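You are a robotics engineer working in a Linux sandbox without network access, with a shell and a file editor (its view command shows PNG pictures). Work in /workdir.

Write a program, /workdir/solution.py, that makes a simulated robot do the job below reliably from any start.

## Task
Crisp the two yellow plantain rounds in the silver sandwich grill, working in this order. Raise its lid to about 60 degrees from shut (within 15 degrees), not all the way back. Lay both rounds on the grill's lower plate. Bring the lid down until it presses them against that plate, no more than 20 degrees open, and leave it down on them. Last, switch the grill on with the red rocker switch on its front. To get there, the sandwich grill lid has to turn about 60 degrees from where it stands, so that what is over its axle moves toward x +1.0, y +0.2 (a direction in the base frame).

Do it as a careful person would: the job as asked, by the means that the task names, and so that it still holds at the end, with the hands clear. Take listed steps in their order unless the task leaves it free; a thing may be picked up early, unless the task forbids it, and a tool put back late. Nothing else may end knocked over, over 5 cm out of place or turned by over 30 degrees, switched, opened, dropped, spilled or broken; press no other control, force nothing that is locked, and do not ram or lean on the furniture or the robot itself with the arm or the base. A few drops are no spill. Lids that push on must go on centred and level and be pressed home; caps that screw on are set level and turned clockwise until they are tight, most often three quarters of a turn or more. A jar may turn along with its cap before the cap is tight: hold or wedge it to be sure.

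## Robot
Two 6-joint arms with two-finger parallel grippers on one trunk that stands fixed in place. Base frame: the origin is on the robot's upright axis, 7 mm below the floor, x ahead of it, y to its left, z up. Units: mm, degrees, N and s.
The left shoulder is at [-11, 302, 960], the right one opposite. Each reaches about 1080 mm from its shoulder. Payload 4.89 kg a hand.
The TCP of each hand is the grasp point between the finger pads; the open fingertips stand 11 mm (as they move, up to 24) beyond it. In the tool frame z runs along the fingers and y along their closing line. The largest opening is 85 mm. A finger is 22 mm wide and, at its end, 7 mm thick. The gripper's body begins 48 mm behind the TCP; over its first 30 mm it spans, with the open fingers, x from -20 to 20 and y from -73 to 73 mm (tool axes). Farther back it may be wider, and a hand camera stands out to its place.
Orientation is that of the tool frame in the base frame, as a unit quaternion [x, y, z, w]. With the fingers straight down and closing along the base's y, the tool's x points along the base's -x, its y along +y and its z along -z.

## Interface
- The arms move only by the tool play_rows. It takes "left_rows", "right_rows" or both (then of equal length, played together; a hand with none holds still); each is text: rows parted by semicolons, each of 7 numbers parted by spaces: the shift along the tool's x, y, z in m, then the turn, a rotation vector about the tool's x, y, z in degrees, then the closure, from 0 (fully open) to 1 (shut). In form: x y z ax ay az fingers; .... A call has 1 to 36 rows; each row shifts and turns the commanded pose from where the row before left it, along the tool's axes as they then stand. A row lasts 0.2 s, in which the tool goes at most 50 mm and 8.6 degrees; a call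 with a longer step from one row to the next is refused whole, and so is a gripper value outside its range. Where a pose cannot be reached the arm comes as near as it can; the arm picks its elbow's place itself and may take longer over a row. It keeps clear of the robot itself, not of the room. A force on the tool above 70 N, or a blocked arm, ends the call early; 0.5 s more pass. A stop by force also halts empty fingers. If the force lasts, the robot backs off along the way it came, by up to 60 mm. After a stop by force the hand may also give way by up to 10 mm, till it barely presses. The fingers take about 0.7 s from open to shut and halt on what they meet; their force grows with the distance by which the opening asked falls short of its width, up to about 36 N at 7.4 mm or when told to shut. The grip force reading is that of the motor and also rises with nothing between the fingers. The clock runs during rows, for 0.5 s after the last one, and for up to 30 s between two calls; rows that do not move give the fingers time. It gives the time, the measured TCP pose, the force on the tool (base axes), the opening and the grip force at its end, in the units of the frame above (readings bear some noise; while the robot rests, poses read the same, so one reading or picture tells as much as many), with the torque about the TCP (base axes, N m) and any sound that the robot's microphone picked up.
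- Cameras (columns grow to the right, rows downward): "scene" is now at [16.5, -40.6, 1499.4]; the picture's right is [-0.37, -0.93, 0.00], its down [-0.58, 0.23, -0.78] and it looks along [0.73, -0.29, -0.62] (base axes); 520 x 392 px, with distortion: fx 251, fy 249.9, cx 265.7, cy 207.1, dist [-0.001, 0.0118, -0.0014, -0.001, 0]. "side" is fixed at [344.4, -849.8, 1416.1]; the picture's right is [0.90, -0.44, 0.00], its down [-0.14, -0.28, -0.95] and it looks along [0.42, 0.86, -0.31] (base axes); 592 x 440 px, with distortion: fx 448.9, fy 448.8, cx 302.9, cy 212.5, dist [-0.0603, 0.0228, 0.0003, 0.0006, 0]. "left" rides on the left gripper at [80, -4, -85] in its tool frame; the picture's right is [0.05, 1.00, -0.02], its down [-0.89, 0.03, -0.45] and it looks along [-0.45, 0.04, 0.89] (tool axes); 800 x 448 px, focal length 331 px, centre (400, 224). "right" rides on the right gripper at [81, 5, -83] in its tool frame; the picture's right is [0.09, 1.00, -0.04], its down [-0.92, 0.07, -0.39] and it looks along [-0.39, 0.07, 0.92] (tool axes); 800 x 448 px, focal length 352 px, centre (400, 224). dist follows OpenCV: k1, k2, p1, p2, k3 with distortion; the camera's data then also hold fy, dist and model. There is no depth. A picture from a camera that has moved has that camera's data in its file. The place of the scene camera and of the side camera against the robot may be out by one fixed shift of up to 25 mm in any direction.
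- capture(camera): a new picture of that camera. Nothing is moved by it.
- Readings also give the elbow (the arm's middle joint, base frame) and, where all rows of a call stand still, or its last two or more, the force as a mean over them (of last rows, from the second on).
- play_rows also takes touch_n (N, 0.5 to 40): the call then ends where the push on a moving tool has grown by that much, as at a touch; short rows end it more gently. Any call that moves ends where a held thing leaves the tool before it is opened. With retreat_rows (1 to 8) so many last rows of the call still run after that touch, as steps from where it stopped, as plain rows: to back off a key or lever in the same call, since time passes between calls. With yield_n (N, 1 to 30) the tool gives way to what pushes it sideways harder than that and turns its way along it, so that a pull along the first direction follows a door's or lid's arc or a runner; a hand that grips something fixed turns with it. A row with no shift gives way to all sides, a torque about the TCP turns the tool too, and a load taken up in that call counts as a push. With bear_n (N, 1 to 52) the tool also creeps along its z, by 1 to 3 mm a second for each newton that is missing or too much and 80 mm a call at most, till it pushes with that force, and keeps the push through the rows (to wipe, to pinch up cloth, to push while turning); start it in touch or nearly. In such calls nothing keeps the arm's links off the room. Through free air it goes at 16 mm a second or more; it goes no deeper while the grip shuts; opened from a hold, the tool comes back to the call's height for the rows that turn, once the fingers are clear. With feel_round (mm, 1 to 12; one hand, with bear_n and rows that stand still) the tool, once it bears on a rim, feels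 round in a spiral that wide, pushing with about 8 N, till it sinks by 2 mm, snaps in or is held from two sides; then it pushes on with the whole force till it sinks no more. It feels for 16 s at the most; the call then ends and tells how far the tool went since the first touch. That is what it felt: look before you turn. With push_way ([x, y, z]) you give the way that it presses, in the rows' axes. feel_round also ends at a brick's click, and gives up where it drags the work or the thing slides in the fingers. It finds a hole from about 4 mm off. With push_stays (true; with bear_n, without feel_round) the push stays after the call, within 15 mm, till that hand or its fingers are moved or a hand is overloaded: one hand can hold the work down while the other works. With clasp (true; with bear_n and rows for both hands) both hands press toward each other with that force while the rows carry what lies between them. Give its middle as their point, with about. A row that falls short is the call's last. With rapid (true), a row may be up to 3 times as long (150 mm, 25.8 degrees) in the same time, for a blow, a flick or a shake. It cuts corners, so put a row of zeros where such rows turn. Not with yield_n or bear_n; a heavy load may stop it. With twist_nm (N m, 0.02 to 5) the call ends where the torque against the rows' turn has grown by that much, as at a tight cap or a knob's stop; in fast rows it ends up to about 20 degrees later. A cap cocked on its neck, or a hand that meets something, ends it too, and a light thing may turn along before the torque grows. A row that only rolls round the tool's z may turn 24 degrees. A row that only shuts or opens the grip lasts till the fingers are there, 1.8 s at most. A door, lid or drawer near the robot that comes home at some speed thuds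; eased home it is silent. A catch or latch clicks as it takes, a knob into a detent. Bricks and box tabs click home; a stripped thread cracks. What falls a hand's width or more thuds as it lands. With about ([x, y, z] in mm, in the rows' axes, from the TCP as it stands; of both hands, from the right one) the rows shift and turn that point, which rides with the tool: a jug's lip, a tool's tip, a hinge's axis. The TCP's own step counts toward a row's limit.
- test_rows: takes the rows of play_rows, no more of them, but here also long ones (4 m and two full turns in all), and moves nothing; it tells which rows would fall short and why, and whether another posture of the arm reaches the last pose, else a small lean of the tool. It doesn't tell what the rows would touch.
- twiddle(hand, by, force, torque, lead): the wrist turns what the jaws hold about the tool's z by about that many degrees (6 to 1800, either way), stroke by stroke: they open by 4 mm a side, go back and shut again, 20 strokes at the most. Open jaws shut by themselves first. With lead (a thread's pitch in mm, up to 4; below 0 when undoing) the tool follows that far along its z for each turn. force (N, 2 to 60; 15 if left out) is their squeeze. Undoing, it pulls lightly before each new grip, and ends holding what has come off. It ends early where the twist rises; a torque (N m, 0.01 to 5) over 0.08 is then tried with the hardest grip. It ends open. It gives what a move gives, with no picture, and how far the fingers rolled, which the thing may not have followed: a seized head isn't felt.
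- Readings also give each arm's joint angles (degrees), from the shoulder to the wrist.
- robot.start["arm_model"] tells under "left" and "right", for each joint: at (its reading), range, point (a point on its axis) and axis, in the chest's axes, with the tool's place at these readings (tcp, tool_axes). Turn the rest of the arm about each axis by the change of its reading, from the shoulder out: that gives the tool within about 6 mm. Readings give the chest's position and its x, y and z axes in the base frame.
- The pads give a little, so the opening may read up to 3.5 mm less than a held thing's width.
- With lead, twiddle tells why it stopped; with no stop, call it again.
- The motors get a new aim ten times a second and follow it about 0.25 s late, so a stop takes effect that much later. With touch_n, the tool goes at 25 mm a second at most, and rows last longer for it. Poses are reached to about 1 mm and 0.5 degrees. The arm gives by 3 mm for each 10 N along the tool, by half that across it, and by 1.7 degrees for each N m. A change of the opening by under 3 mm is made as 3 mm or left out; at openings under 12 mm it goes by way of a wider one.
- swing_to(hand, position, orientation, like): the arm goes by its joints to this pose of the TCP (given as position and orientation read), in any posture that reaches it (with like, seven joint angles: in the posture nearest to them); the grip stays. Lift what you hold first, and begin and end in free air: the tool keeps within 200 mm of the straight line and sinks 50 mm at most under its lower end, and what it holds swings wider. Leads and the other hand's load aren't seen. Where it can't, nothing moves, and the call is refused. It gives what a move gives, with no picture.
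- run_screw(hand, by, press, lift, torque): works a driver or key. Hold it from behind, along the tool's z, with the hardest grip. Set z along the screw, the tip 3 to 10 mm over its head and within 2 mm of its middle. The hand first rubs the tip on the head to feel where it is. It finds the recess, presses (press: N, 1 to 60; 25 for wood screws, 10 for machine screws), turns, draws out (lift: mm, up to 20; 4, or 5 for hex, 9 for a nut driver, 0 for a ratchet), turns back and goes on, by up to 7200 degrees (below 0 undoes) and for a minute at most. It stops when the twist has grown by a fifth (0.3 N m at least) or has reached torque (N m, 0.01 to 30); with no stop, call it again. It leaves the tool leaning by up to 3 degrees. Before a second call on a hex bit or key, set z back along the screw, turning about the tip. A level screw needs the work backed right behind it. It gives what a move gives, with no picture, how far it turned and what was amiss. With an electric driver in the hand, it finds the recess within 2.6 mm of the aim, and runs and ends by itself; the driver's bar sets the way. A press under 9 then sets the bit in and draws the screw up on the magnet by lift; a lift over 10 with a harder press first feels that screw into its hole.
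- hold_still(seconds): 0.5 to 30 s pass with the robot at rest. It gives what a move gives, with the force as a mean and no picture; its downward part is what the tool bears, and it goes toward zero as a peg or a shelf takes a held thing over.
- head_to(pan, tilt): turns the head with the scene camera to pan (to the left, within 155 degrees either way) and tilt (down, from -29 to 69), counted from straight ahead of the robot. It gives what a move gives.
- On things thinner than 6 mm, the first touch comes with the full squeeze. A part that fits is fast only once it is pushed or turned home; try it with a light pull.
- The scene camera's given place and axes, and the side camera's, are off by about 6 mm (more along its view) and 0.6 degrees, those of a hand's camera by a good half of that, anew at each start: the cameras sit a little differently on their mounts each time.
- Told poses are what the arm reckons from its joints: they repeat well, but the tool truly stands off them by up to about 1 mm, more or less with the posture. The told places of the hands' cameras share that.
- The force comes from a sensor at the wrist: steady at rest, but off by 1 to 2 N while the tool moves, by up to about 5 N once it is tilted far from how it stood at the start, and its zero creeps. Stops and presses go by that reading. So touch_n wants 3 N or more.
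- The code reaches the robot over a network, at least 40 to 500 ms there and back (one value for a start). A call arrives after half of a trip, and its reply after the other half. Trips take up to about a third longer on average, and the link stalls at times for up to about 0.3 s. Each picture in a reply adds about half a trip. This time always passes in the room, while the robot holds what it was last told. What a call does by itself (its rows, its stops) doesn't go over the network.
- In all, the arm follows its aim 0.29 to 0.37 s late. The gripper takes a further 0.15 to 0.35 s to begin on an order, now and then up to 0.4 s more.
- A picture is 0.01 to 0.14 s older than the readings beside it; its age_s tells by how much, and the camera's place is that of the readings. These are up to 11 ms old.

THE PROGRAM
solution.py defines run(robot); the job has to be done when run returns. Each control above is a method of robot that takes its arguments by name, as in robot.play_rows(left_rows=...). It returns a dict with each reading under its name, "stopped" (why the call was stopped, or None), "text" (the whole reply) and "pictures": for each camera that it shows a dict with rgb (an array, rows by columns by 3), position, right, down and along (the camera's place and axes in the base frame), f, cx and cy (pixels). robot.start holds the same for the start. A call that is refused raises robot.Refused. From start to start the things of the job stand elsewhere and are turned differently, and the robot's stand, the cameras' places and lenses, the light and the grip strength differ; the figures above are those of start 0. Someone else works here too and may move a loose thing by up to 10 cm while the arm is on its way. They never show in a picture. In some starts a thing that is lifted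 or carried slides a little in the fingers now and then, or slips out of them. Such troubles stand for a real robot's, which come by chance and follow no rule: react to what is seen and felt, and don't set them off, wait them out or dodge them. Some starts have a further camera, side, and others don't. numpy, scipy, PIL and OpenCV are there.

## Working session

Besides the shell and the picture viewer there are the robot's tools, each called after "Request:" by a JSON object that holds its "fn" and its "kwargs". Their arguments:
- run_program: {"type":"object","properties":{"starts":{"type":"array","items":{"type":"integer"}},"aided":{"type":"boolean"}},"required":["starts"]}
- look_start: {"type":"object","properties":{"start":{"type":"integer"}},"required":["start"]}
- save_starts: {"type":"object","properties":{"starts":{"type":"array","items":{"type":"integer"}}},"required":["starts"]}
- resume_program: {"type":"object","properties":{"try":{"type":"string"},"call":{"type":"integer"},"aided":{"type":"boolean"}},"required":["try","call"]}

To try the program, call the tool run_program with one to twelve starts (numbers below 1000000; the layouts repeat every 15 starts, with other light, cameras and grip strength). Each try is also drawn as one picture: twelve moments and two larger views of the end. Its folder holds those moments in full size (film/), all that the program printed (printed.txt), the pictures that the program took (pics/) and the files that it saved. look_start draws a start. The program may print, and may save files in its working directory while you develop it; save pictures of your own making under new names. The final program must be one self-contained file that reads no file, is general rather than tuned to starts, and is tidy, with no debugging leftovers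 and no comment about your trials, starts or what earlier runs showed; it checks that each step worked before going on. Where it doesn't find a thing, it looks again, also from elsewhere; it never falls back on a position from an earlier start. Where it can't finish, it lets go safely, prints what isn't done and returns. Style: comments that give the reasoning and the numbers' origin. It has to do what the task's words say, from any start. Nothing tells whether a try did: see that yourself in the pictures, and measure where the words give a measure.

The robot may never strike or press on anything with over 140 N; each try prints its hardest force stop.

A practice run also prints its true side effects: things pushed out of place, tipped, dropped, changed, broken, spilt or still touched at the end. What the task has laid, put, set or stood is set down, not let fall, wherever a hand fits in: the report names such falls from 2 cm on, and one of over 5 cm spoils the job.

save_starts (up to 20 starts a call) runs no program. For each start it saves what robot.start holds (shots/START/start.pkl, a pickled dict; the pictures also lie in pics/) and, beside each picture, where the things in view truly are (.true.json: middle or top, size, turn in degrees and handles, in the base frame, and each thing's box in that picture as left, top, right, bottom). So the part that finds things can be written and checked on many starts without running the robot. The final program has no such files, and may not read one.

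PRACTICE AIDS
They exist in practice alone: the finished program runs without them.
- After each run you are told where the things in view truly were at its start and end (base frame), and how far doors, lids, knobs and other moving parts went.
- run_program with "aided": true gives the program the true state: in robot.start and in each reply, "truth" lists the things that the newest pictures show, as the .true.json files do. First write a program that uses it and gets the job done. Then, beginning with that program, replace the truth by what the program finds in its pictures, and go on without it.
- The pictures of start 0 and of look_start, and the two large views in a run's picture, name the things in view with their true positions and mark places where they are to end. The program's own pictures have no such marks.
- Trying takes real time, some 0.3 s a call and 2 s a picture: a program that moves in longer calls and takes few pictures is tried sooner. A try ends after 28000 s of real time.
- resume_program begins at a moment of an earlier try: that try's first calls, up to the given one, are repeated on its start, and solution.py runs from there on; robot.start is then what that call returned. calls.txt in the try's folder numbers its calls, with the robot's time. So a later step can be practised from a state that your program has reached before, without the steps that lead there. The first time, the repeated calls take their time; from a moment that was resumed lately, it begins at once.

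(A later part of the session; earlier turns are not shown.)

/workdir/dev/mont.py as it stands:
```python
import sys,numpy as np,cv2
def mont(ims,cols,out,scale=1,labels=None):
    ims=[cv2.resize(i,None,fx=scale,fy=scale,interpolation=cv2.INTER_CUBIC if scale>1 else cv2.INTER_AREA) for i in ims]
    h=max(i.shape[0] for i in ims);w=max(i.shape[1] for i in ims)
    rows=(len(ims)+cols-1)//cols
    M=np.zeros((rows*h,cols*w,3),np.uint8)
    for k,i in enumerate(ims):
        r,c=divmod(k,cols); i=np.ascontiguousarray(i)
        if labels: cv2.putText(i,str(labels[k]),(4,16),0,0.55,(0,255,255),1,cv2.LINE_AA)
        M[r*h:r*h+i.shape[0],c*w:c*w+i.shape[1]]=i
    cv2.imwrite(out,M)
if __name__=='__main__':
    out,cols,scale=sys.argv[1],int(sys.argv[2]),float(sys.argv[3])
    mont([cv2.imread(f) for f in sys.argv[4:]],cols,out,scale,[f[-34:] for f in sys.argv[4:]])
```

```bash
cd /workdir && wc dev/main.py && cat dev/main.py | sed -n 1,420p
```

```text
  775  4457 35444 dev/main.py
"""Crisp two plantain rounds in the sandwich grill.

The lid falls shut under its own weight, so the left hand raises it and holds it at
60 degrees while the right hand lays the rounds on the lower plate. The left hand then
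lets the lid down on them, and the right hand presses the rocker.

Everything is found with the hand cameras: the grill by its three red marks (both ends
of the strip on the lid, and the rocker), the rounds by their colour and outline.
Units are mm, degrees and N.
"""
import itertools
from collections import namedtuple

import cv2
import numpy as np
from numpy.linalg import norm
from scipy.ndimage import binary_fill_holes, distance_transform_edt, map_coordinates
from scipy.optimize import least_squares
from scipy.spatial.transform import Rotation


class Unfinished(Exception):
    """A step could not be done; the message says why."""


# ---------------------------------------------------------------- geometry

# A pose of the TCP; an opening of None leaves the fingers as they are.
Pose = namedtuple("Pose", "tcp axes opening", defaults=[None])
UP = np.array([0.0, 0.0, 1.0])
COMPASS = np.array([(np.cos(a), np.sin(a)) for a in np.radians(np.arange(0, 360, 15))])


def turn(axis, degrees):
    return Rotation.from_euler(axis, degrees, degrees=True).as_matrix()


def tool(heading, tilt, roll=0):
    """Tool axes with the fingers swung by tilt from straight down toward heading."""
    return turn("z", heading) @ turn("y", -tilt) @ np.diag([-1, 1, -1]) @ turn("z", roll)


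def shifted(pose, shift):
    return pose._replace(tcp=np.add(pose.tcp, shift))


def grid(xs, ys, zs):
    return np.array(list(itertools.product(xs, ys, zs)), float)


# ---------------------------------------------------------------- the things' shapes

# The grill, as measured in close pictures. Its frame has the origin in the middle of
# the hinge, x toward its back, y to the left and z up; the lid's parts are given shut.
STRIP = grid((-212.8, -210.6), (-69.5, 69.5), (5.5, 18.5))
STRIP_ENDS_APART = 112      # middles of the two ends that the lid's tab leaves in view
ROCKER = grid((-2, 2), (-8, 8), (-9.7, 9.7)) @ turn("y", 7).T + (-214.7, -84.6, -45)
LAMP = np.array([-205, 82, -49.5])
LID_TAB = np.array([-243, 15, 9])   # on its lower front edge, toward the left hand
GRILL_FRONT = -237          # the front edge of the fixed tab below it
PLATE_Z, LEDGE_Z, COUNTER_Z = -15, -22, -75

# A round is a bevelled barrel: (radius, height over its middle) from foot to top.
PROFILE = ((14.3, -13.5), (17.3, -11.2), (17.3, 8.2), (14.4, 12))
BARREL = np.array([(r * c, r * s, z) for c, s in COMPASS for r, z in PROFILE])
ROUND_RADIUS, ROUND_HALF = 17.3, 13

# Edges of an open finger that its hand's camera sees, in tool axes with y counted from
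# the pad: first point, last point, the way to the lighter side, points to sample.
FINGER_EDGES = (((11, 1.55, -24), (11, 1.55, 2), (0, 1, 0), 16),
                ((11, 6.7, -24), (11, 6.7, -6), (0, -1, 0), 12),
                ((11, 2.8, -26.4), (11, 6.2, -26.4), (0, 0, 1), 5),
                ((-5, 0, 11), (5, 0, 11), (0, 0, 1), 6),
                ((-10.75, 0, -20), (-10.75, 0, 2), (-1, 0, 0), 8),
                ((10, 0.5, 9.1), (10, 1.3, 9.1), (0, 0, 1), 2),
                ((0, 0, -26.4), (9, 0, -26.4), (0, 0, 1), 6))


def fingertip(opening):
    """How far the tips stand beyond the TCP: they swing on links 57 mm long."""
    return 24.3 - 57.15 * (1 - np.sqrt(1 - (opening / 114.3 - 0.097) ** 2))


class Grill:
    """Where the grill stands, and how far its lid was open when it was seen."""

    def __init__(self, hinge, yaw, lid=0.0):
        self.hinge, self.yaw, self.lid, self.axes = hinge, yaw, lid, turn("z", yaw)

    def world(self, local):
        return self.hinge + np.asarray(local, float) @ self.axes.T

    def on_lid(self, local, angle):
        return self.world(local @ turn("y", angle).T)

    def local(self, point):
        return (point - self.hinge) @ self.axes


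# ---------------------------------------------------------------- seeing

class View:
    """A hand camera's picture. mount corrects its told place (3) and axes (3)."""

    def __init__(self, picture, mount):
        told = np.array([picture[key] for key in ("right", "down", "along")], float)
        self.origin = np.array(picture["position"]) + mount[:3] @ told
        self.axes = Rotation.from_rotvec(mount[3:], degrees=True).as_matrix() @ told
        self.focal, self.centre = picture["f"], np.array([picture["cx"], picture["cy"]])
        self.rgb = picture["rgb"]

    def project(self, points):
        local = (points - self.origin) @ self.axes.T
        return local[..., :2] / np.maximum(local[..., 2:], 1) * self.focal + self.centre

    def at_height(self, pixel, z):
        ray = np.append((pixel - self.centre) / self.focal, 1) @ self.axes
        return self.origin + ray * (z - self.origin[2]) / min(ray[2], -1e-3)

    def pixel_size(self, point):
        return (point - self.origin) @ self.axes[2] / self.focal

    def channels(self):
        """Red, green and blue, smoothed and raised so that grain doesn't sway ratios."""
        return cv2.split(cv2.GaussianBlur(self.rgb.astype(np.float32), (0, 0), 0.7) + 8)


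def sample(image, pixels):
    return map_coordinates(image, [pixels[..., 1], pixels[..., 0]], order=1, mode="nearest")


def fit_mount(picture, pose, grey):
    """How a hand camera truly sits, from where it shows the open fingers.

    Its told place is some millimetres off, too much for a rocker 20 mm high. grey is a
    mean of pictures, in which the fingers stay sharp and the background evens out.
    """
    points, along, lighter = [], [], []
    for mirror in np.array([(1, 1, 1), (1, -1, 1)]):
        for first, last, light, count in FINGER_EDGES:
            line = np.linspace(first, last, count) + (0, pose.opening / 2, 0)
            points += list(line * mirror)
            along += [np.sign(np.subtract(last, first)) * mirror] * count
            lighter += [light * mirror] * count
    points, along, lighter = (np.array(v) @ pose.axes.T for v in (points, along, lighter))
    points += pose.tcp
    told = View(picture, np.zeros(6))
    pixels = told.project(points)
    across = (told.project(points + along) - pixels)[:, ::-1] * (-1, 1)
    across *= np.sum(across * (told.project(points + lighter) - pixels), 1, keepdims=True)
    across /= norm(across, axis=1, keepdims=True)

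    # First the shift that puts most edges on a step from dark to light...
    grey = cv2.GaussianBlur(grey.astype(np.float32), (0, 0), 0.8)
    shifts = grid(np.arange(-10, 10.1, 0.8), np.arange(-12, 12.1, 0.8), np.arange(-18, 18.1, 1.2))
    pixels = told.project(points - (shifts @ told.axes)[:, None])
    light, dark = (np.log(sample(grey, pixels + side * across) + 8) for side in (2, -2))
    mount = np.r_[shifts[np.tanh((light - dark) / 0.4).mean(1).argmax()], 0, 0, 0]

    # ...then each edge to about 0.4 px, with the turn held near its usual 0.25 degrees.
    def misfit(trial):
        off = np.sum((View(picture, trial).project(points) - seen) * across, 1)
        return np.r_[off[rise.max(0) > 5] / 0.4, trial[3:] / 0.25]

    for reach in (4, 2.5):
        steps = np.arange(-reach, reach + 0.01, 0.1)[:, None, None]
        pixels = View(picture, mount).project(points) + steps * across
        rise = sample(grey, pixels + across) - sample(grey, pixels - across)
        weight = np.clip(rise - 0.6 * rise.max(0), 1e-9, None)[..., None]
        seen = (weight * pixels).sum(0) / weight.sum(0)
        mount = least_squares(misfit, mount, loss="soft_l1").x
    return mount


def patches(mask, least):
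    """Each patch of a mask that is wholly in view, as (a window round it, its pixels)."""
    count, labels, stats, _ = cv2.connectedComponentsWithStats(mask.astype(np.uint8))
    for k in range(1, count):
        x, y, width, height, area = stats[k]
        if area >= least and 0 < x < mask.shape[1] - width and 0 < y < mask.shape[0] - height:
            pad = 3 + int(0.35 * np.sqrt(area))
            window = np.s_[max(y - pad, 0):y + height + pad, max(x - pad, 0):x + width + pad]
            yield window, labels[window] == k


def outline(strength, patch, window, level):
    """The convex outline, to a quarter pixel, where a patch's colour fades to level."""
    fine = cv2.resize(strength, None, fx=4, fy=4) > level * np.median(strength[patch])
    fine = cv2.morphologyEx(fine.astype(np.uint8), cv2.MORPH_OPEN, np.ones((7, 7), np.uint8))
    labels = cv2.connectedComponents(fine)[1]
    votes = np.bincount(labels[2::4, 2::4][patch], minlength=2)[1:]
    if not votes.any():
        return None
    hull = cv2.convexHull(cv2.findNonZero((labels == 1 + votes.argmax()).astype(np.uint8)))
    return np.float32((hull[:, 0] - 1.5) / 4 + (window[1].start, window[0].start))


def middle(hull):
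    moments = cv2.moments(hull)
    return np.array([moments["m10"], moments["m01"]]) / moments["m00"]


def extent(pixels):
    """How far a figure reaches in each way; convex outlines are compared by this."""
    return (pixels @ COMPASS.T).max(0)


def log_ratio(one, other):
    """Two channels' ratio against the picture's usual one, which holds the colour cast."""
    ratio = np.log(one / other)
    return ratio - np.median(ratio)


def red_marks(view):
    """Outlines of red plastic. Its redness is 0.5 or more; the wood is orange as well."""
    red, green, blue = view.channels()
    redness = log_ratio(red, green)
    mask = (redness > 0.3) & (log_ratio(green, blue) < 0.7 * redness)
    strength = red - np.median(red / green) * green
    hulls = (outline(strength[window], patch, window, 0.5) for window, patch in patches(mask, 8))
    return [hull for hull in hulls if hull is not None]


def fit_grill(view, strip, rocker, guess):
    """The grill that best gives these outlines, and the mean misfit in mm."""
    seen = np.r_[extent(strip), extent(rocker)]

    def misfit(values):
        grill = Grill(values[:3], *values[3:])
        return np.r_[extent(view.project(grill.on_lid(STRIP, grill.lid))),
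                     extent(view.project(grill.world(ROCKER)))] - seen

    fit = least_squares(misfit, [*guess.hinge, guess.yaw, guess.lid], loss="soft_l1")
    if fit.x[4] < 1.5:      # the lid is shut: one unknown less sharpens the others
        fit = least_squares(misfit, fit.x[:4], loss="soft_l1")
    grill = Grill(fit.x[:3], *fit.x[3:])
    return grill, np.abs(fit.fun * view.pixel_size(grill.world(LID_TAB))).mean()


def find_grill(view):
    """The grill, or None. Other red switches don't pass for its rocker: they don't have
    the strip's two ends beside them."""
    marks = red_marks(view)
    middles = np.array([middle(mark) for mark in marks])
    best, least = None, 1.0     # the true marks fit to 0.2 mm from near, 0.6 from afar
    for i, j in itertools.permutations(range(len(marks)), 2):
        # The strip is level and of known length, so two ends give its range and yaw.
        left, right = (view.at_height(middles[k], view.origin[2] - 1) for k in (i, j))
        span = left - right
        yaw = np.degrees(np.arctan2(-span[0], span[1]))
        way = ((left + right) / 2 - view.origin) * STRIP_ENDS_APART / max(norm(span), 1e-6)
        # Each end shows about 350 mm2, less where the tab or a flat angle hides some.
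        areas = [cv2.contourArea(marks[k]) * view.pixel_size(view.origin + way) ** 2 for k in (i, j)]
        if abs(yaw) > 45 or not 100 < norm(way) < 1000 or min(areas) < 50 or max(areas) > 900:
            continue
        for lid in (0, 8, 16):
            hinge = view.origin + way - Grill(0, yaw).on_lid(STRIP.mean(0), lid)
            guess = Grill(hinge, yaw, lid)
            miss = norm(middles - view.project(guess.world(ROCKER.mean(0))), axis=1)
            if miss.min() < 0.2 * norm(middles[i] - middles[j]):
                strip = np.r_[marks[i], marks[j]]
                grill, misfit = fit_grill(view, strip, marks[miss.argmin()], guess)
                if misfit < least:
                    best, least = grill, misfit
    return best


def lid_angle(view, grill):
    """The angle at which the strip's left end falls on red in this view, or None.

    It goes by the strip's lower edge, since the lid's steel mirrors the upper one.
    """
    red, green, _ = view.channels()
    angles = np.arange(-2, 100, 0.25)

    def redness(heights):
        band = grid([STRIP[0, 0]], range(52, 69, 2), heights)
        pixels = view.project(np.array([grill.on_lid(band, angle) for angle in angles]))
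        in_view = np.all((pixels > 0) & (pixels < red.shape[::-1]), axis=(1, 2))
        return np.where(in_view, sample(np.log(red / green), pixels).mean(1), np.nan)

    # Unlike an edge of the red-brown wood, the strip has no red well above it either.
    step = redness(range(6, 13)) - np.maximum(redness(range(-1, 6)), redness(range(36, 43)) - 0.1)
    step = np.nan_to_num(step)
    return angles[step.argmax()] if step.max() > 0.15 else None


def lamp_is_lit(view, grill):
    """The lamp is 9 mm wide; lit, it is 2.5 times as bright as the steel round it."""
    steel = grid([0], range(-16, 17), range(-8, 9)) + LAMP
    shade = sample(view.channels()[0], view.project(grill.world(steel)))
    return np.median(shade[norm(steel - LAMP, axis=1) < 4]) > 1.5 * np.median(shade)


def yellow_marks(view):
    """Outlines of yellow patches.

    A round's log ratio of red to blue is 0.5 or more above the counter's. Shade and
    sheen move both, so several levels are tried and a round may come up more than once.
    """
    red, green, blue = view.channels()
    warmth, redness = np.log(red / blue), log_ratio(red, green)
    hue = (redness > 0.1) & (redness < 0.5) & (red > 40)    # rounds: 0.25, wood: 0.8
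    for level in np.median(warmth) + np.array([0.3, 0.45, 0.6, 0.8, 1.0]):
        mask = (hue & (warmth > level)).astype(np.uint8)
        mask = cv2.morphologyEx(mask, cv2.MORPH_OPEN, np.ones((5, 5), np.uint8))
        for window, patch in patches(mask, 80):
            ground = np.percentile(warmth[window][~patch], 50)
            if np.median(warmth[window][patch]) < ground + 0.3:
                continue
            strength = red[window] - np.exp(ground) * blue[window]
            # Two rounds that touch in the picture each keep a core of their own.
            depth = distance_transform_edt(binary_fill_holes(patch))
            count, cores = cv2.connectedComponents(np.uint8(depth > 0.75 * depth.max()))
            for k in range(1, count):
                near = distance_transform_edt(cores != k) < 1.2 * depth.max() + 2
                hull = outline(strength * near, patch & near, window, 0.4)
                if hull is not None:
                    yield hull


# A round as seen: its middle, its size against BARREL and the outline's misfit in mm.
Round = namedtuple("Round", "centre size misfit")


def fit_round(view, hull, guess, ways):
    """The round that best gives this outline, moved from guess along two ways only.

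    At a flat angle its top mirrors the wall and drops out of the outline, hence the
    loss that lets go of outliers.
    """
    seen, scale = extent(hull), view.pixel_size(guess)

    def misfit(values):
        shape = guess + values[:2] @ ways + BARREL * (1 + values[2])
        return np.r_[(extent(view.project(shape)) - seen) * scale, [10 * values[2]] * 4]

    rough = least_squares(misfit, np.zeros(3)).x * (1, 1, 0)
    fit = least_squares(misfit, rough, loss="cauchy", f_scale=0.7)
    return Round(guess + fit.x[:2] @ ways, 1 + fit.x[2], np.abs(fit.fun).mean())


def ground_under(local):
    """The height of what bears a round with its middle over this point of the grill."""
    x, y = local[0], abs(local[1])
    if -192 < x < 0 and y < 125:
        return PLATE_Z
    if (-206 < x < 0 and y < 125) or (GRILL_FRONT < x < 0 and y < 40 and local[2] > LEDGE_Z):
        return LEDGE_Z
    return COUNTER_Z


def find_rounds(view, grill):
    """The rounds in view that lie on the counter or the grill, the clearest first."""
    found = []
    for hull, ground in itertools.product(yellow_marks(view), (COUNTER_Z, LEDGE_Z, PLATE_Z)):
        guess = view.at_height(middle(hull), grill.hinge[2] + ground + ROUND_HALF)
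        if ground_under(grill.local(guess)) == ground and norm(guess - view.origin) < 900:
            found.append(fit_round(view, hull, guess, np.eye(3)[:2]))
    rounds = []
    for piece in sorted(found, key=lambda piece: piece.misfit):
        # Rounds fit to 0.3 mm, or 0.8 if partly hidden; patches of wood to 1.4 at best.
        if (piece.misfit < 1.1 and 0.8 < piece.size < 1.2
                and all(norm(piece.centre - other.centre) > 25 for other in rounds)):
            rounds.append(piece)
    return rounds[:2]


def find_held_round(view, expected, across):
    """The round in the fingers, which may hang lower than expected, or None."""
    pixel, scale = view.project(expected), view.pixel_size(expected)
    fits = [fit_round(view, hull, expected, np.array([across, UP]))
            for hull in yellow_marks(view) if norm(middle(hull) - pixel) * scale < 25]
    # One that was left behind on the counter looks far smaller.
    fits = [fit for fit in fits if fit.size > 0.8 and fit.misfit < 2.5]
    return min(fits, key=lambda fit: fit.misfit, default=None)


# ---------------------------------------------------------------- moving

class Hand:
    """One arm with its gripper and camera, moved by poses in the base frame."""

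    def __init__(self, robot, side):
        self.robot, self.side, self.opening = robot, side, WIDE
        self.read(robot.start)
        self.first = robot.start["pictures"][side], Pose(self.tcp, self.axes, self.gap)
        self.greys = [self.first[0]["rgb"].mean(2)]
        self.mount = np.zeros(6)

    def read(self, reply):
        self.tcp = np.array(reply[self.side + "_position"], float)
        self.axes = Rotation.from_quat(reply[self.side + "_orientation"]).as_matrix()
        self.force = np.array(reply[self.side + "_force"], float)
        self.gap = reply[self.side + "_finger_gap"]
        self.stopped, self.text = reply["stopped"], reply["text"]

    def move(self, *path, step=40, **options):
        """Go straight from pose to pose, step mm a row. True if the hand got there."""
        rows, tcp, axes = [], self.tcp, self.axes
        for pose in path:
            self.opening = self.opening if pose.opening is None else pose.opening
            shift = np.subtract(pose.tcp, tcp)
            swing = Rotation.from_matrix(axes.T @ pose.axes).as_rotvec(degrees=True)
            count = int(np.ceil(max(norm(shift) / step, norm(swing) / 8, 1)))
            for k in range(count):
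                now = axes @ Rotation.from_rotvec(swing * k / count, degrees=True).as_matrix()
                row = [*(shift @ now / count / 1000), *(swing / count), 1 - self.opening / WIDE]
                rows.append(" ".join(f"{value:.6f}" for value in row))
            tcp, axes = pose.tcp, pose.axes
        for first in range(0, len(rows), 36):
            text = "; ".join(rows[first:first + 36])
            self.read(self.robot.play_rows(**{self.side + "_rows": text}, **options))
            if self.stopped or "out of reach" in self.text:
                break
        return not self.stopped and norm(self.tcp - tcp) < 4

    def reach(self, *path, **options):
        """As move, for a way that has to be gone; a miss is made good once."""
        if not self.move(*path, **options) and not self.move(path[-1], touch_n=10):
```

```bash
cd /workdir && cat dev/main.py | sed -n 420,1100p; cat dev/tail_dev.py
```

```text
        if not self.move(*path, **options) and not self.move(path[-1], touch_n=10):
            raise Unfinished(f"the {self.side} arm fell short ({self.stopped or 'out of reach'})")

    def nudge(self, shift, **options):
        return self.move(Pose(self.tcp + shift, self.axes), **options)

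    def fingers(self, opening):
        self.move(Pose(self.tcp, self.axes, opening))

    def look(self):
        """A new view. The first few with open fingers also fix how the camera sits."""
        picture = self.robot.capture(camera=self.side)["pictures"][self.side]
        if len(self.greys) < 3 and self.gap > WIDE - 0.5:
            self.greys.append(picture["rgb"].mean(2))
            self.mount = fit_mount(*self.first, np.mean(self.greys, 0))
        return View(picture, self.mount)


# ---------------------------------------------------------------- the job

WIDE = 85           # the fingers' largest opening
LID_OPEN = 60

# Poses at about the height where the hands begin, well over the counter and short of
# the wall cabinets. From the first lookout the whole counter is in view.
LEFT_REST = Pose((400, 200, 1250), tool(-20, 20), WIDE)
LOOKOUTS = [Pose(place, tool(heading, tilt), WIDE) for place, heading, tilt in (
    ((400, -300, 1280), 5, 15), ((420, -250, 1280), 8, 28), ((470, -150, 1230), 15, 15),
    ((470, -420, 1230), -20, 15), ((400, -330, 1280), 0, 0), ((500, -350, 1200), 30, 30))]

# The lean keeps the wrist in front of the raised lid; with more, the camera would come
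# down on the plate. The slant, from the right, keeps the wrist off the left hand.
LEAN, SLANT = 30, 35
# The pads meet a round at 35.3 mm and press 2 to 2.6 N harder for each mm less, so this
# holds it with 3 to 6 N, under the 7 N at which soft food dents.
GRIP_OPENING = 33
# Side by side and equally far from the hinge, so that the lid bears on both.
PLACES_X, PLACES_Y = -125, (30, -35)


class Job:
    def __init__(self, robot):
        self.left, self.right = Hand(robot, "left"), Hand(robot, "right")
        self.grill = None
        self.lid_held = False
        self.round_held = False
        self.grip_opening = GRIP_OPENING
        self.bad_headings = []

    # -- finding the grill

    def front_view(self):
        """Look from 20 cm before the grill, whence its marks fix it to about 1 mm."""
        self.right.reach(Pose(self.grill.world((-300, 0, 90)), tool(self.grill.yaw, 35), WIDE))
        return self.right.look()

    def close_in(self):
        """Measure the grill from its front. Gives that view, or None if it isn't there."""
        for _ in range(3):
            view = self.front_view()
            seen = find_grill(view)
            if seen is None:
                break
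            off = norm(seen.world(LID_TAB) - self.grill.world(LID_TAB))
            self.grill = seen
            if off < 15:
                return view
        return None

    def locate_grill(self):
        """Measure the grill anew, as it stands loose. Gives the view of its front."""
        view = self.close_in() if self.grill else None
        for lookout in LOOKOUTS[1:] + LOOKOUTS[:1]:
            if view is None:
                self.right.move(lookout)
                self.grill = find_grill(self.right.look())
                view = self.close_in() if self.grill else None
        if view is None:
            raise Unfinished("the grill was not found")
        return view

    # -- the lid

    def fork(self, angle, depth=16):
        """The left hand's pose with its lower finger depth mm under the lid's tab.

        The lid only rests on that finger, so no misfit of the arc can drag the grill.
        The hand comes from 35 degrees to the left, out of the right hand's way, and
        stays flat enough to pass under the wall cabinet. As the lid gets steep, the
        upper finger closes in loosely so that it can't tip back.
        """
        pitch = np.interp(angle, (35, 60), (35, 27))
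        opening = np.interp(angle, (36, 57), (WIDE, 28))
        level = np.array([[0, 0, 1], [1, 0, 0], [0, 1, 0]])    # ahead, one finger on top
        axes = self.grill.axes @ turn("y", pitch) @ turn("z", -35) @ level
        under = turn("y", angle) @ LID_TAB + turn("y", max(pitch, angle)) @ (depth, 0, 0)
        corner = (9.5, -opening / 2, fingertip(opening) - 1.5)
        return Pose(self.grill.world(under) - axes @ corner, axes, opening)

    def swing_fork(self, angle, degrees_a_row):
        now = min(range(-2, 70), key=lambda a: norm(self.fork(a).tcp - self.left.tcp))
        angles = np.linspace(now, angle, int(abs(angle - now) / degrees_a_row) + 2)[1:]
        return self.left.move(*map(self.fork, angles))

    def lid_is_at(self, angle, within):
        seen = lid_angle(self.left.look(), self.grill)
        return seen is not None and abs(seen - angle) <= within

    def raise_lid(self):
        self.left.reach(LEFT_REST)
        self.left.look()
        for _ in range(3):
            self.locate_grill()
            self.right.reach(LOOKOUTS[0])
            below = self.grill.lid - 1.5        # 6 mm under the tab, in a slot of 31 mm
            ready = self.fork(below, depth=-30)
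            self.left.reach(shifted(ready, (-30, 20, 80)), ready)
            if self.lid_is_at(self.grill.lid, 2):
                self.lid_held = self.left.move(self.fork(below), step=4, touch_n=6)
            if self.lid_held:
                self.swing_fork(LID_OPEN, 2)
                if self.lid_is_at(LID_OPEN, 10):
                    return
            self.leave_lid()
        raise Unfinished("the lid did not come up")

    def leave_lid(self):
        """Ease the lid down until it lies on what is under it, and take the hand away."""
        if self.lid_held:
            for angle, degrees_a_row in ((14, 2), (0, 0.7)):
                if not any(self.swing_fork(angle, degrees_a_row) for _ in range(3)):
                    raise Unfinished("the lid could not be let down")
            self.lid_held = False
        self.left.nudge(self.grill.axes @ turn("y", 35) @ (-46, 0, 0), step=10)
        self.left.reach(Pose(self.left.tcp + (-100, 150, 120), self.left.axes), LEFT_REST)

    def lower_lid(self):
        self.leave_lid()
        self.locate_grill()
        # The plates are 15 mm apart when shut, so rounds 26 mm high hold it at 5 degrees.
        if not 2.5 < self.grill.lid < 12:
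            raise Unfinished(f"the lid stands at {self.grill.lid:.0f} degrees, not on the rounds")

    # -- the rounds

    def holding(self, centre, heading=None, opening=None):
        """The right hand's pose that has a round with its middle at centre in its tips."""
        axes = tool(self.grill.yaw + SLANT if heading is None else heading, LEAN)
        return Pose(centre + 2 * UP - 15 * axes[:, 2], axes, opening)

    def in_tips(self):
        return self.right.tcp - 2 * UP + 15 * self.right.axes[:, 2]

    def on_grill(self, piece):
        return self.grill.local(piece.centre)[2] > LEDGE_Z

    def back_out(self):
        """Up over any round, but not into the left hand, and out in front of the grill."""
        x, y, z = self.grill.local(self.right.tcp)
        z = max(z, min(z + 45, 60))
        self.right.reach(*(Pose(self.grill.world(point), self.right.axes)
                           for point in ((x, y, z), (min(x, -300), min(y, -60), z))))

    def look_at_plate(self):
        self.right.reach(self.holding(self.grill.world((-230, -60, 70)), opening=WIDE))
        return [r for r in find_rounds(self.right.look(), self.grill) if self.on_grill(r)]

    def search_counter(self):
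        """The rounds on the counter, the foremost first: the hand hangs out to the front."""
        for lookout in LOOKOUTS:
            self.right.move(lookout)
            seen = find_rounds(self.right.look(), self.grill)
            loose = [piece for piece in seen if not self.on_grill(piece)]
            if loose or len(seen) == 2:
                return sorted(loose, key=lambda piece: self.grill.local(piece.centre)[0])
        return []

    def choose_heading(self, piece, others):
        """The heading nearest to the arm's own that leaves room for both open fingers."""
        if self.on_grill(piece):
            natural, spread = self.grill.yaw + SLANT, 20
        else:
            # The forearm comes from beside the right shoulder.
            natural = np.degrees(np.arctan2(piece.centre[1] + 420, piece.centre[0] - 60))
            spread = 60

        def cost(heading):
            tips = piece.centre + np.outer((-36, 36), turn("z", heading)[:, 1])
            room = [norm(tip - other.centre) - ROUND_RADIUS for tip in tips for other in others]
            if not self.on_grill(piece):
                room += list(GRILL_FRONT - self.grill.local(tips)[:, 0])
            tight = max(0, 20 - min(room, default=20))      # a finger takes up 12 mm
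            tried = sum(abs(heading - bad) < 12 for bad in self.bad_headings)
            return abs(heading - natural) + 5 * tight + 100 * tried

        return min(natural + np.arange(-spread, spread + 1, 5), key=cost)

    def pick(self, piece, others):
        """Take a round up, looking at it again on the way down. True if it is held."""
        heading = self.choose_heading(piece, others)
        x, y, _ = self.grill.local(piece.centre)
        if self.on_grill(piece):
            stations = [45 * UP]
        else:
            # The fingers pass 10 mm in front of the grill's tab on their way down.
            back = self.grill.axes[:, 0] * min(0, GRILL_FRONT - 25 - x)
            stations = [back + 110 * UP, back + 45 * UP]
        sizes = [piece.size]
        for station in stations:
            if not self.right.move(self.holding(piece.centre + station, heading, 65)):
                self.bad_headings.append(heading)
                return False
            seen = [r for r in find_rounds(self.right.look(), self.grill)
                    if norm(r.centre - piece.centre) < 12]
            if not seen:
                return False
            piece = seen[0]
            sizes.append(piece.size)
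        grip = self.holding(piece.centre, heading)
        self.right.move(grip, step=4, touch_n=4)
        if norm(self.right.tcp - grip.tcp) > 4:
            self.bad_headings.append(heading)
            return False
        self.right.fingers(self.grip_opening * np.median(sizes + [1]))
        self.round_held = True
        # Only as high as it takes to pass over the other round.
        self.right.nudge(-40 * self.right.axes[:, 2], step=15)
        if self.see_held() is None:
            # Left lying in its place, it was held too lightly.
            if any(norm(r.centre - piece.centre) < 3
                   for r in find_rounds(self.right.look(), self.grill)):
                self.grip_opening = max(self.grip_opening - 0.5, GRIP_OPENING - 1.5)
        return self.round_held

    def see_held(self):
        """Where the round sits in the fingers, or None if it is gone."""
        held = find_held_round(self.right.look(), self.in_tips(), self.right.axes[:, 1])
        self.round_held = held is not None
        return held

    def carry(self, x, y):
        """Bring the round low along the counter and in over the plate's rim."""
        over = PLATE_Z + ROUND_HALF + 16
        way = [(x, y, over)]
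        now = self.grill.local(self.in_tips())
        if now[2] < over:
            way = [(-300, y - 50, now[2]), (-265, y - 50, over)] + way
        else:
            way = [(x, y, now[2])] + way
        arrived = self.right.move(*(self.holding(self.grill.world(p)) for p in way), step=25)
        held = self.see_held()
        if held and not arrived:
            raise Unfinished("a round could not be brought over the plate")
        return held

    def set_down(self, centre):
        """Lower the round, whose middle is at centre, on what is under it, and let go."""
        local = self.grill.local(centre)
        rest = self.right.tcp - (local[2] - ground_under(local) - ROUND_HALF) * UP
        # The force reading wanders in motion, so a touch well above the ground is doubted.
        for _ in range(3):
            self.right.move(Pose(rest - 1.5 * UP, self.right.axes), step=1.2, touch_n=3)
            if self.right.tcp[2] < rest[2] + 3:
                break
        self.right.fingers(55)
        self.round_held = False

    def well_laid(self, rounds):
        """Those of the rounds on the grill that lie where the lid will bear on them."""
        good = []
        for piece in sorted(rounds, key=lambda r: abs(self.grill.local(r.centre)[0] - PLACES_X)):
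            x, y, _ = self.grill.local(piece.centre)
            # At 5 degrees, 3 mm more from the hinge is 0.25 mm more room under the lid.
            abreast = all(abs(self.grill.local(r.centre)[0] - x) < 3 for r in good)
            if abs(x - PLACES_X) < 15 and 24 < abs(y) < 60 and abreast:
                good.append(piece)
        return good

    def lay_rounds(self):
        inside = []
        for _ in range(10):
            good = self.well_laid(inside)
            if len(good) == 2:
                break
            astray = [r for r in inside if all(r is not g for g in good)]
            piece, *others = (astray or self.search_counter()) or [None]
            x, y = PLACES_X, PLACES_Y[0]
            if good:
                x, taken, _ = self.grill.local(good[0].centre)
                y = max(PLACES_Y, key=lambda place: abs(place - taken))
            if piece and self.pick(piece, others + good):
                self.bad_headings = []
                held = self.carry(x, y)
                if held:
                    self.set_down(held.centre)
            self.back_out()
            inside = self.look_at_plate()
        self.back_out()
        self.right.reach(LOOKOUTS[0])
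        if len(self.well_laid(inside)) < 2:
            raise Unfinished("the rounds did not both get to their places on the plate")

    # -- the switch

    def press_rocker(self):
        """Push the rocker's lower half, 1 mm at a time, until it clicks."""
        axes = tool(self.grill.yaw, 50, -90)    # flat enough for the rim, camera to the side

        def at(x):
            # The upper fingertip's edge pushes; it goes down as the rocker's face tips.
            spot = self.grill.world((x, -85, -52.5 - 0.6 * max(x + 217, -3)))
            return Pose(spot - axes @ (0, -7, fingertip(0)), axes, 0)

        clear = shifted(at(-280), 80 * UP)
        self.right.reach(clear, at(-228))
        self.right.reach(at(-219), step=4)
        idle = self.right.force
        for x in range(-219, -207):
            self.right.nudge(at(x + 1).tcp - at(x).tcp)
            if "heard: click" in self.right.text or norm(self.right.force - idle) > 25:
                break
        self.right.reach(at(-235), clear)

    def switch_on(self):
        for _ in range(3):
            self.press_rocker()
            if lamp_is_lit(self.locate_grill(), self.grill):
                return
        raise Unfinished("the pilot lamp stays dark")

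    def clear_away(self):
        """Put down whatever is still held and take both hands away."""
        if self.round_held:
            self.set_down(self.in_tips())
        if self.grill:
            self.back_out()
        self.right.reach(LOOKOUTS[0])
        if self.lid_held:
            self.leave_lid()


def run(robot):
    job = Job(robot)
    steps = [("raise the lid", job.raise_lid), ("lay the rounds on the plate", job.lay_rounds),
             ("bring the lid down on them", job.lower_lid), ("switch on", job.switch_on)]
    try:
        while steps:
            steps[0][1]()
            steps.pop(0)
        print(f"Done: the lid lies on both rounds at {job.grill.lid:.0f} degrees, the lamp is lit.")
    except (Unfinished, robot.Refused) as reason:
        print(f"Stopped: {reason}. Not done: {', '.join(name for name, _ in steps)}.")
    try:
        job.clear_away()
    except (Unfinished, robot.Refused) as reason:
        print(f"The hands are not clear: {reason}.")


# ---- dev logging
import pickle as _pk, time as _tm, sys as _sys
_run = run
class _Spy:
    def __init__(s, robot):
        s.r = robot; s.start = robot.start; s.Refused = robot.Refused; s.log = [('start', {}, robot.start)]; s.f = open('full.txt', 'w')
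    def who(s):
        f = _sys._getframe(2); o = []
        while f and len(o) < 5:
            if f.f_code.co_name not in ('move', 'reach', 'look', 'run', '<genexpr>', 'w'): o.append(f.f_code.co_name)
            f = f.f_back
        return '<'.join(o[:2])
    def play_rows(s, **k):
        r = s.r.play_rows(**k); s.log.append(('play_rows', k, r)); h = 'left' if 'left_rows' in k else 'right'
        extra = [l for l in r['text'].split('\n') if not l.startswith(('left_', 'right_', 'right joints allow', 'left joints allow', 'chest', 'head', 'clock'))]
        print(len(s.log) - 1, s.who(), h, 't', r['clock'], r[h + '_position'], 'f', r[h + '_force'], 'ask %.1f' % (85 * (1 - float(k[h + '_rows'].split()[-1]))), r[h + '_finger_gap'], r[h + '_grip_force'], ('!! ' + ' | '.join(extra)) if extra else '', file=s.f, flush=True)
        return r
    def capture(s, **k):
        r = s.r.capture(**k); s.log.append(('capture', dict(k, who=s.who()), r)); print(len(s.log) - 1, s.who(), 'capture', k['camera'], file=s.f, flush=True); return r
def _show(v):
    if isinstance(v, Grill): return 'G%s %.2f lid %.2f' % (np.round(v.hinge, 1), v.yaw, v.lid)
    if isinstance(v, Round): return 'R%s ' % np.round(v.centre, 1) + ' '.join(str(x if x is None else np.round(x, 3)) for x in v[1:])
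    if isinstance(v, list): return '[' + ', '.join(map(_show, v)) + ']'
    return str(np.round(v, 2) if isinstance(v, np.ndarray) else v)
def run(robot):
    spy = _Spy(robot); G = globals(); old = {}
    for n in ('find_grill', 'find_rounds', 'find_held_round', 'lid_angle', 'lamp_is_lit', 'fit_mount'):
        def w(*a, _f=G[n], _n=n):
            t = _tm.process_time(); v = _f(*a); print('      =', _n, _show(v), '(%.1fs)' % (_tm.process_time() - t), file=spy.f, flush=True); return v
        old[n] = G[n]; G[n] = w
    try: _run(spy)
    finally:
        G.update(old); _pk.dump(spy.log, open('calls.pkl', 'wb'))
```

```bash
cd /workdir && cat dev/calls.py; cat dev/brief.py; ls runs; sed -n 1,60p runs/008_start9/full.txt | cut -c1-220
```

```text
import pickle,glob,os,numpy as np,cv2,main as M
from scipy.spatial.transform import Rotation
from mont import mont
np.set_printoptions(suppress=True,precision=2,linewidth=200)
def shots(run):
    """views of a run, with the grill as the program saw it"""
    L=pickle.load(open(run+'/calls.pkl','rb'));S=L[0][2];cf=run+'/mount2.pkl'
    if os.path.exists(cf): mt=pickle.load(open(cf,'rb'))
    else:
        mt={}
        for h in('left','right'):
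            P=[S['pictures'][h]]+[r['pictures'][h] for m,k,r in L if m=='capture' and k['camera']==h][:2]
            mt[h]=M.fit_mount(P[0],M.Pose(np.array(S[h+'_position']),Rotation.from_quat(S[h+'_orientation']).as_matrix(),S[h+'_finger_gap']),np.mean([p['rgb'].mean(2) for p in P],0))
        pickle.dump(mt,open(cf,'wb'))
    out={};last=S;g=None
    for i,(m,k,r) in enumerate(L):
        if m=='play_rows': last=r
        if m!='capture': continue
        h=k['camera'];v=M.View(r['pictures'][h],mt[h])
        if k['who'].startswith('front_view') and g is None: g=M.find_grill(v)
        out[i]=dict(i=i,who=k['who'],hand=h,view=v,grill=g,tcp=np.array(last[h+'_position']),axes=Rotation.from_quat(last[h+'_orientation']).as_matrix(),gap=last[h+'_finger_gap'],
                    rounds=[t for t in r.get('truth') or [] if 'round' in t['name']],truth=r.get('truth'))
    return out
def draw(d):
    im=np.ascontiguousarray(d['view'].rgb[:,:,::-1])
    for h in M.yellow_marks(d['view']): cv2.polylines(im,[np.round(h).astype(np.int32)],True,(0,255,0),1)
    return im
if __name__=='__main__':
    import sys
    S=shots(sys.argv[1]);I=[int(a) for a in sys.argv[4:]]
    mont([draw(S[i]) for i in I],int(sys.argv[2]),'/workdir/pics/m.png',float(sys.argv[3]),[f"{i} {S[i]['who']}" for i in I])
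import sys,re,glob
for d in sys.argv[1:]:
    L=open(d+'/full.txt').read().split('\n');o=[];sw=[]
    for l in L:
        m=re.match(r'(\d+) (\S+) (\w+) t (\S+) (\[.*?\]) f (\[.*?\]) ask (\S+) (\S+) (\S+) ?(.*)',l)
        if m:
            n,who,h,t,p,f,ask,gap,gf,ex=m.groups()
            if who.startswith('fingers<pick'): o.append(f'grip {ask}/{gap}/{gf}N')
            if who.startswith('nudge<press'): sw.append(eval(f)[0])
            if ex and not(who.startswith('set_down') and 'as much as' in ex and 'heard' not in ex) and ex!='!! heard: click': o.append(f'[{n} {who} {ex[3:110]} {"THUD" if "thud" in ex else ""}]')
        elif 'None' in l and 'find_rounds' not in l or 'False' in l: o.append(l.strip()[:30])
    print(d.split('/')[-1],'; '.join(o),'| switch',len(sw),round(max(sw)-min(sw),1) if sw else None)
002_start2
003_start3
004_start3
005_start0
005_start1
005_start11
005_start14
005_start6
005_start9
006_start0
006_start1
006_start11
006_start14
006_start2
006_start4
006_start5
006_start9
007_start10
007_start7
007_start8
008_start0
008_start1
008_start11
008_start12
008_start13
008_start5
008_start9
1 raise_lid<<module> left t 2.0 [399.6, 200.2, 1249.8] f [0.1, -0.3, 0.1] ask 85.0 85.1 0.0 
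2 raise_lid<<module> capture left
      = fit_mount [-0.75  1.06 -0.72  0.09 -0.4  -0.37] (0.4s)
3 locate_grill<raise_lid right t 4.1 [419.7, -250.4, 1279.7] f [-0.2, 0.2, 0.2] ask 85.0 85.1 0.0 
4 locate_grill<raise_lid capture right
      = fit_mount [-1.93  0.01 -2.    0.09 -0.19  0.06] (0.3s)
      = find_grill G[ 946.7 -134.   984.2] 3.22 lid 0.00 (0.0s)
5 front_view<close_in right t 7.1 [647.9, -148.3, 1075.4] f [0.4, 0.8, 0.2] ask 85.0 85.1 0.0 
6 front_view<close_in capture right
      = fit_mount [-1.99  0.05 -2.    0.07 -0.23  0.06] (0.3s)
      = find_grill G[ 950.2 -131.9  982.8] 3.41 lid 0.00 (0.0s)
7 raise_lid<<module> right t 10.1 [399.2, -300.0, 1280.2] f [0.3, 0.6, 0.2] ask 85.0 85.1 0.1 
8 raise_lid<<module> left t 13.9 [695.7, -134.8, 1044.7] f [0.7, 1.1, 0.9] ask 85.0 85.1 0.0 
9 lid_is_at<raise_lid capture left
      = fit_mount [-1.07  1.06 -0.72  0.08 -0.54 -0.29] (0.3s)
      = lid_angle -0.25 (0.0s)
10 raise_lid<<module> left t 17.5 [732.7, -132.5, 1018.6] f [0.3, 0.9, 1.0] ask 85.0 85.1 0.1 
11 swing_fork<raise_lid left t 24.4 [827.5, -119.2, 1208.0] f [-1.6, 0.3, 0.2] ask 28.0 28.5 0.8 
12 lid_is_at<raise_lid capture left
      = lid_angle 60.0 (0.0s)
13 search_counter<lay_rounds right t 25.6 [400.1, -300.2, 1280.7] f [-0.4, 1.0, -0.6] ask 85.0 85.1 0.0 
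14 search_counter<lay_rounds capture right
      = find_rounds [R[ 574.9 -264.9  920.8] 1.002 0.228, R[ 507.1 -275.2  920.8] 1.01 0.35] (0.0s)
15 pick<lay_rounds right t 27.9 [499.4, -276.7, 1045.6] f [0.4, 0.7, 0.2] ask 65.0 65.1 0.2 
16 pick<lay_rounds capture right
      = find_rounds [R[ 575.3 -264.8  920.8] 0.998 0.188, R[ 507.2 -275.   920.8] 1.007 0.268] (0.1s)
17 pick<lay_rounds right t 29.3 [500.5, -277.0, 980.6] f [0.1, 0.8, 0.1] ask 65.0 65.1 0.1 
18 pick<lay_rounds capture right
      = find_rounds [] (0.1s)
19 back_out<lay_rounds right t 30.9 [500.3, -277.0, 1025.3] f [1.0, 0.6, -0.4] ask 65.0 65.1 0.0 
20 look_at_plate<lay_rounds right t 33.1 [719.2, -210.5, 1066.9] f [-0.8, 0.5, -0.3] ask 85.0 85.1 0.1 
21 look_at_plate<lay_rounds capture right
      = find_rounds [] (0.0s)
22 search_counter<lay_rounds right t 36.0 [398.5, -298.5, 1278.6] f [0.2, 0.9, -0.5] ask 85.0 85.1 0.1 
23 search_counter<lay_rounds capture right
      = find_rounds [R[ 506.8 -275.2  920.8] 1.01 0.188, R[ 574.3 -264.9  920.8] 1.011 0.271] (0.0s)
24 pick<lay_rounds right t 38.4 [498.0, -276.9, 1046.1] f [-0.4, 1.1, 0.2] ask 65.0 65.1 0.0 
25 pick<lay_rounds capture right
      = find_rounds [R[ 575.8 -264.6  920.8] 0.999 0.191, R[ 507.6 -274.9  920.8] 1.007 0.268] (0.1s)
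26 pick<lay_rounds right t 39.8 [500.7, -277.7, 980.5] f [-0.3, 0.9, 0.5] ask 65.0 65.1 0.1 
27 pick<lay_rounds capture right
      = find_rounds [] (0.1s)
28 back_out<lay_rounds right t 41.4 [500.7, -277.7, 1026.2] f [0.1, 0.8, -0.4] ask 65.0 65.1 0.0 
29 look_at_plate<lay_rounds right t 43.3 [718.3, -209.4, 1067.3] f [0.3, 0.5, 0.2] ask 85.0 85.1 0.0 
30 look_at_plate<lay_rounds capture right
      = find_rounds [] (0.0s)
31 search_counter<lay_rounds right t 46.2 [398.8, -299.5, 1278.7] f [0.0, 1.1, -0.5] ask 85.0 85.1 0.0 
32 search_counter<lay_rounds capture right
      = find_rounds [R[ 574.5 -264.9  920.8] 1.011 0.305, R[ 507.1 -275.1  920.8] 1.009 0.333] (0.1s)
33 pick<lay_rounds right t 48.6 [500.0, -277.6, 1046.5] f [-0.7, 1.0, -0.3] ask 65.0 65.1 0.1 
34 pick<lay_rounds capture right
      = find_rounds [R[ 575.7 -264.9  920.8] 1.0 0.215, R[ 507.5 -275.2  920.8] 1.01 0.298] (0.1s)
35 pick<lay_rounds right t 50.0 [500.6, -277.9, 980.5] f [-0.3, 0.4, 0.0] ask 65.0 65.1 0.0 
36 pick<lay_rounds capture right
      = find_rounds [R[ 564.1 -267.4  920.8] 0.812 0.971] (0.1s)
37 back_out<lay_rounds right t 51.6 [500.1, -277.8, 1025.5] f [-0.4, 0.9, -0.6] ask 65.0 65.1 0.0 
38 look_at_plate<lay_rounds right t 53.5 [718.4, -208.8, 1067.7] f [0.5, 0.7, 0.1] ask 85.0 85.1 0.1 
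39 look_at_plate<lay_rounds capture right
      = find_rounds [] (0.0s)
40 search_counter<lay_rounds right t 56.4 [399.2, -301.4, 1279.2] f [-0.2, 0.7, 0.3] ask 85.0 85.1 0.0 
```

```bash
cd /workdir/dev && python3 calls.py ../runs/008_start9 2 0.8 16 18
```

```text
(no output)
```

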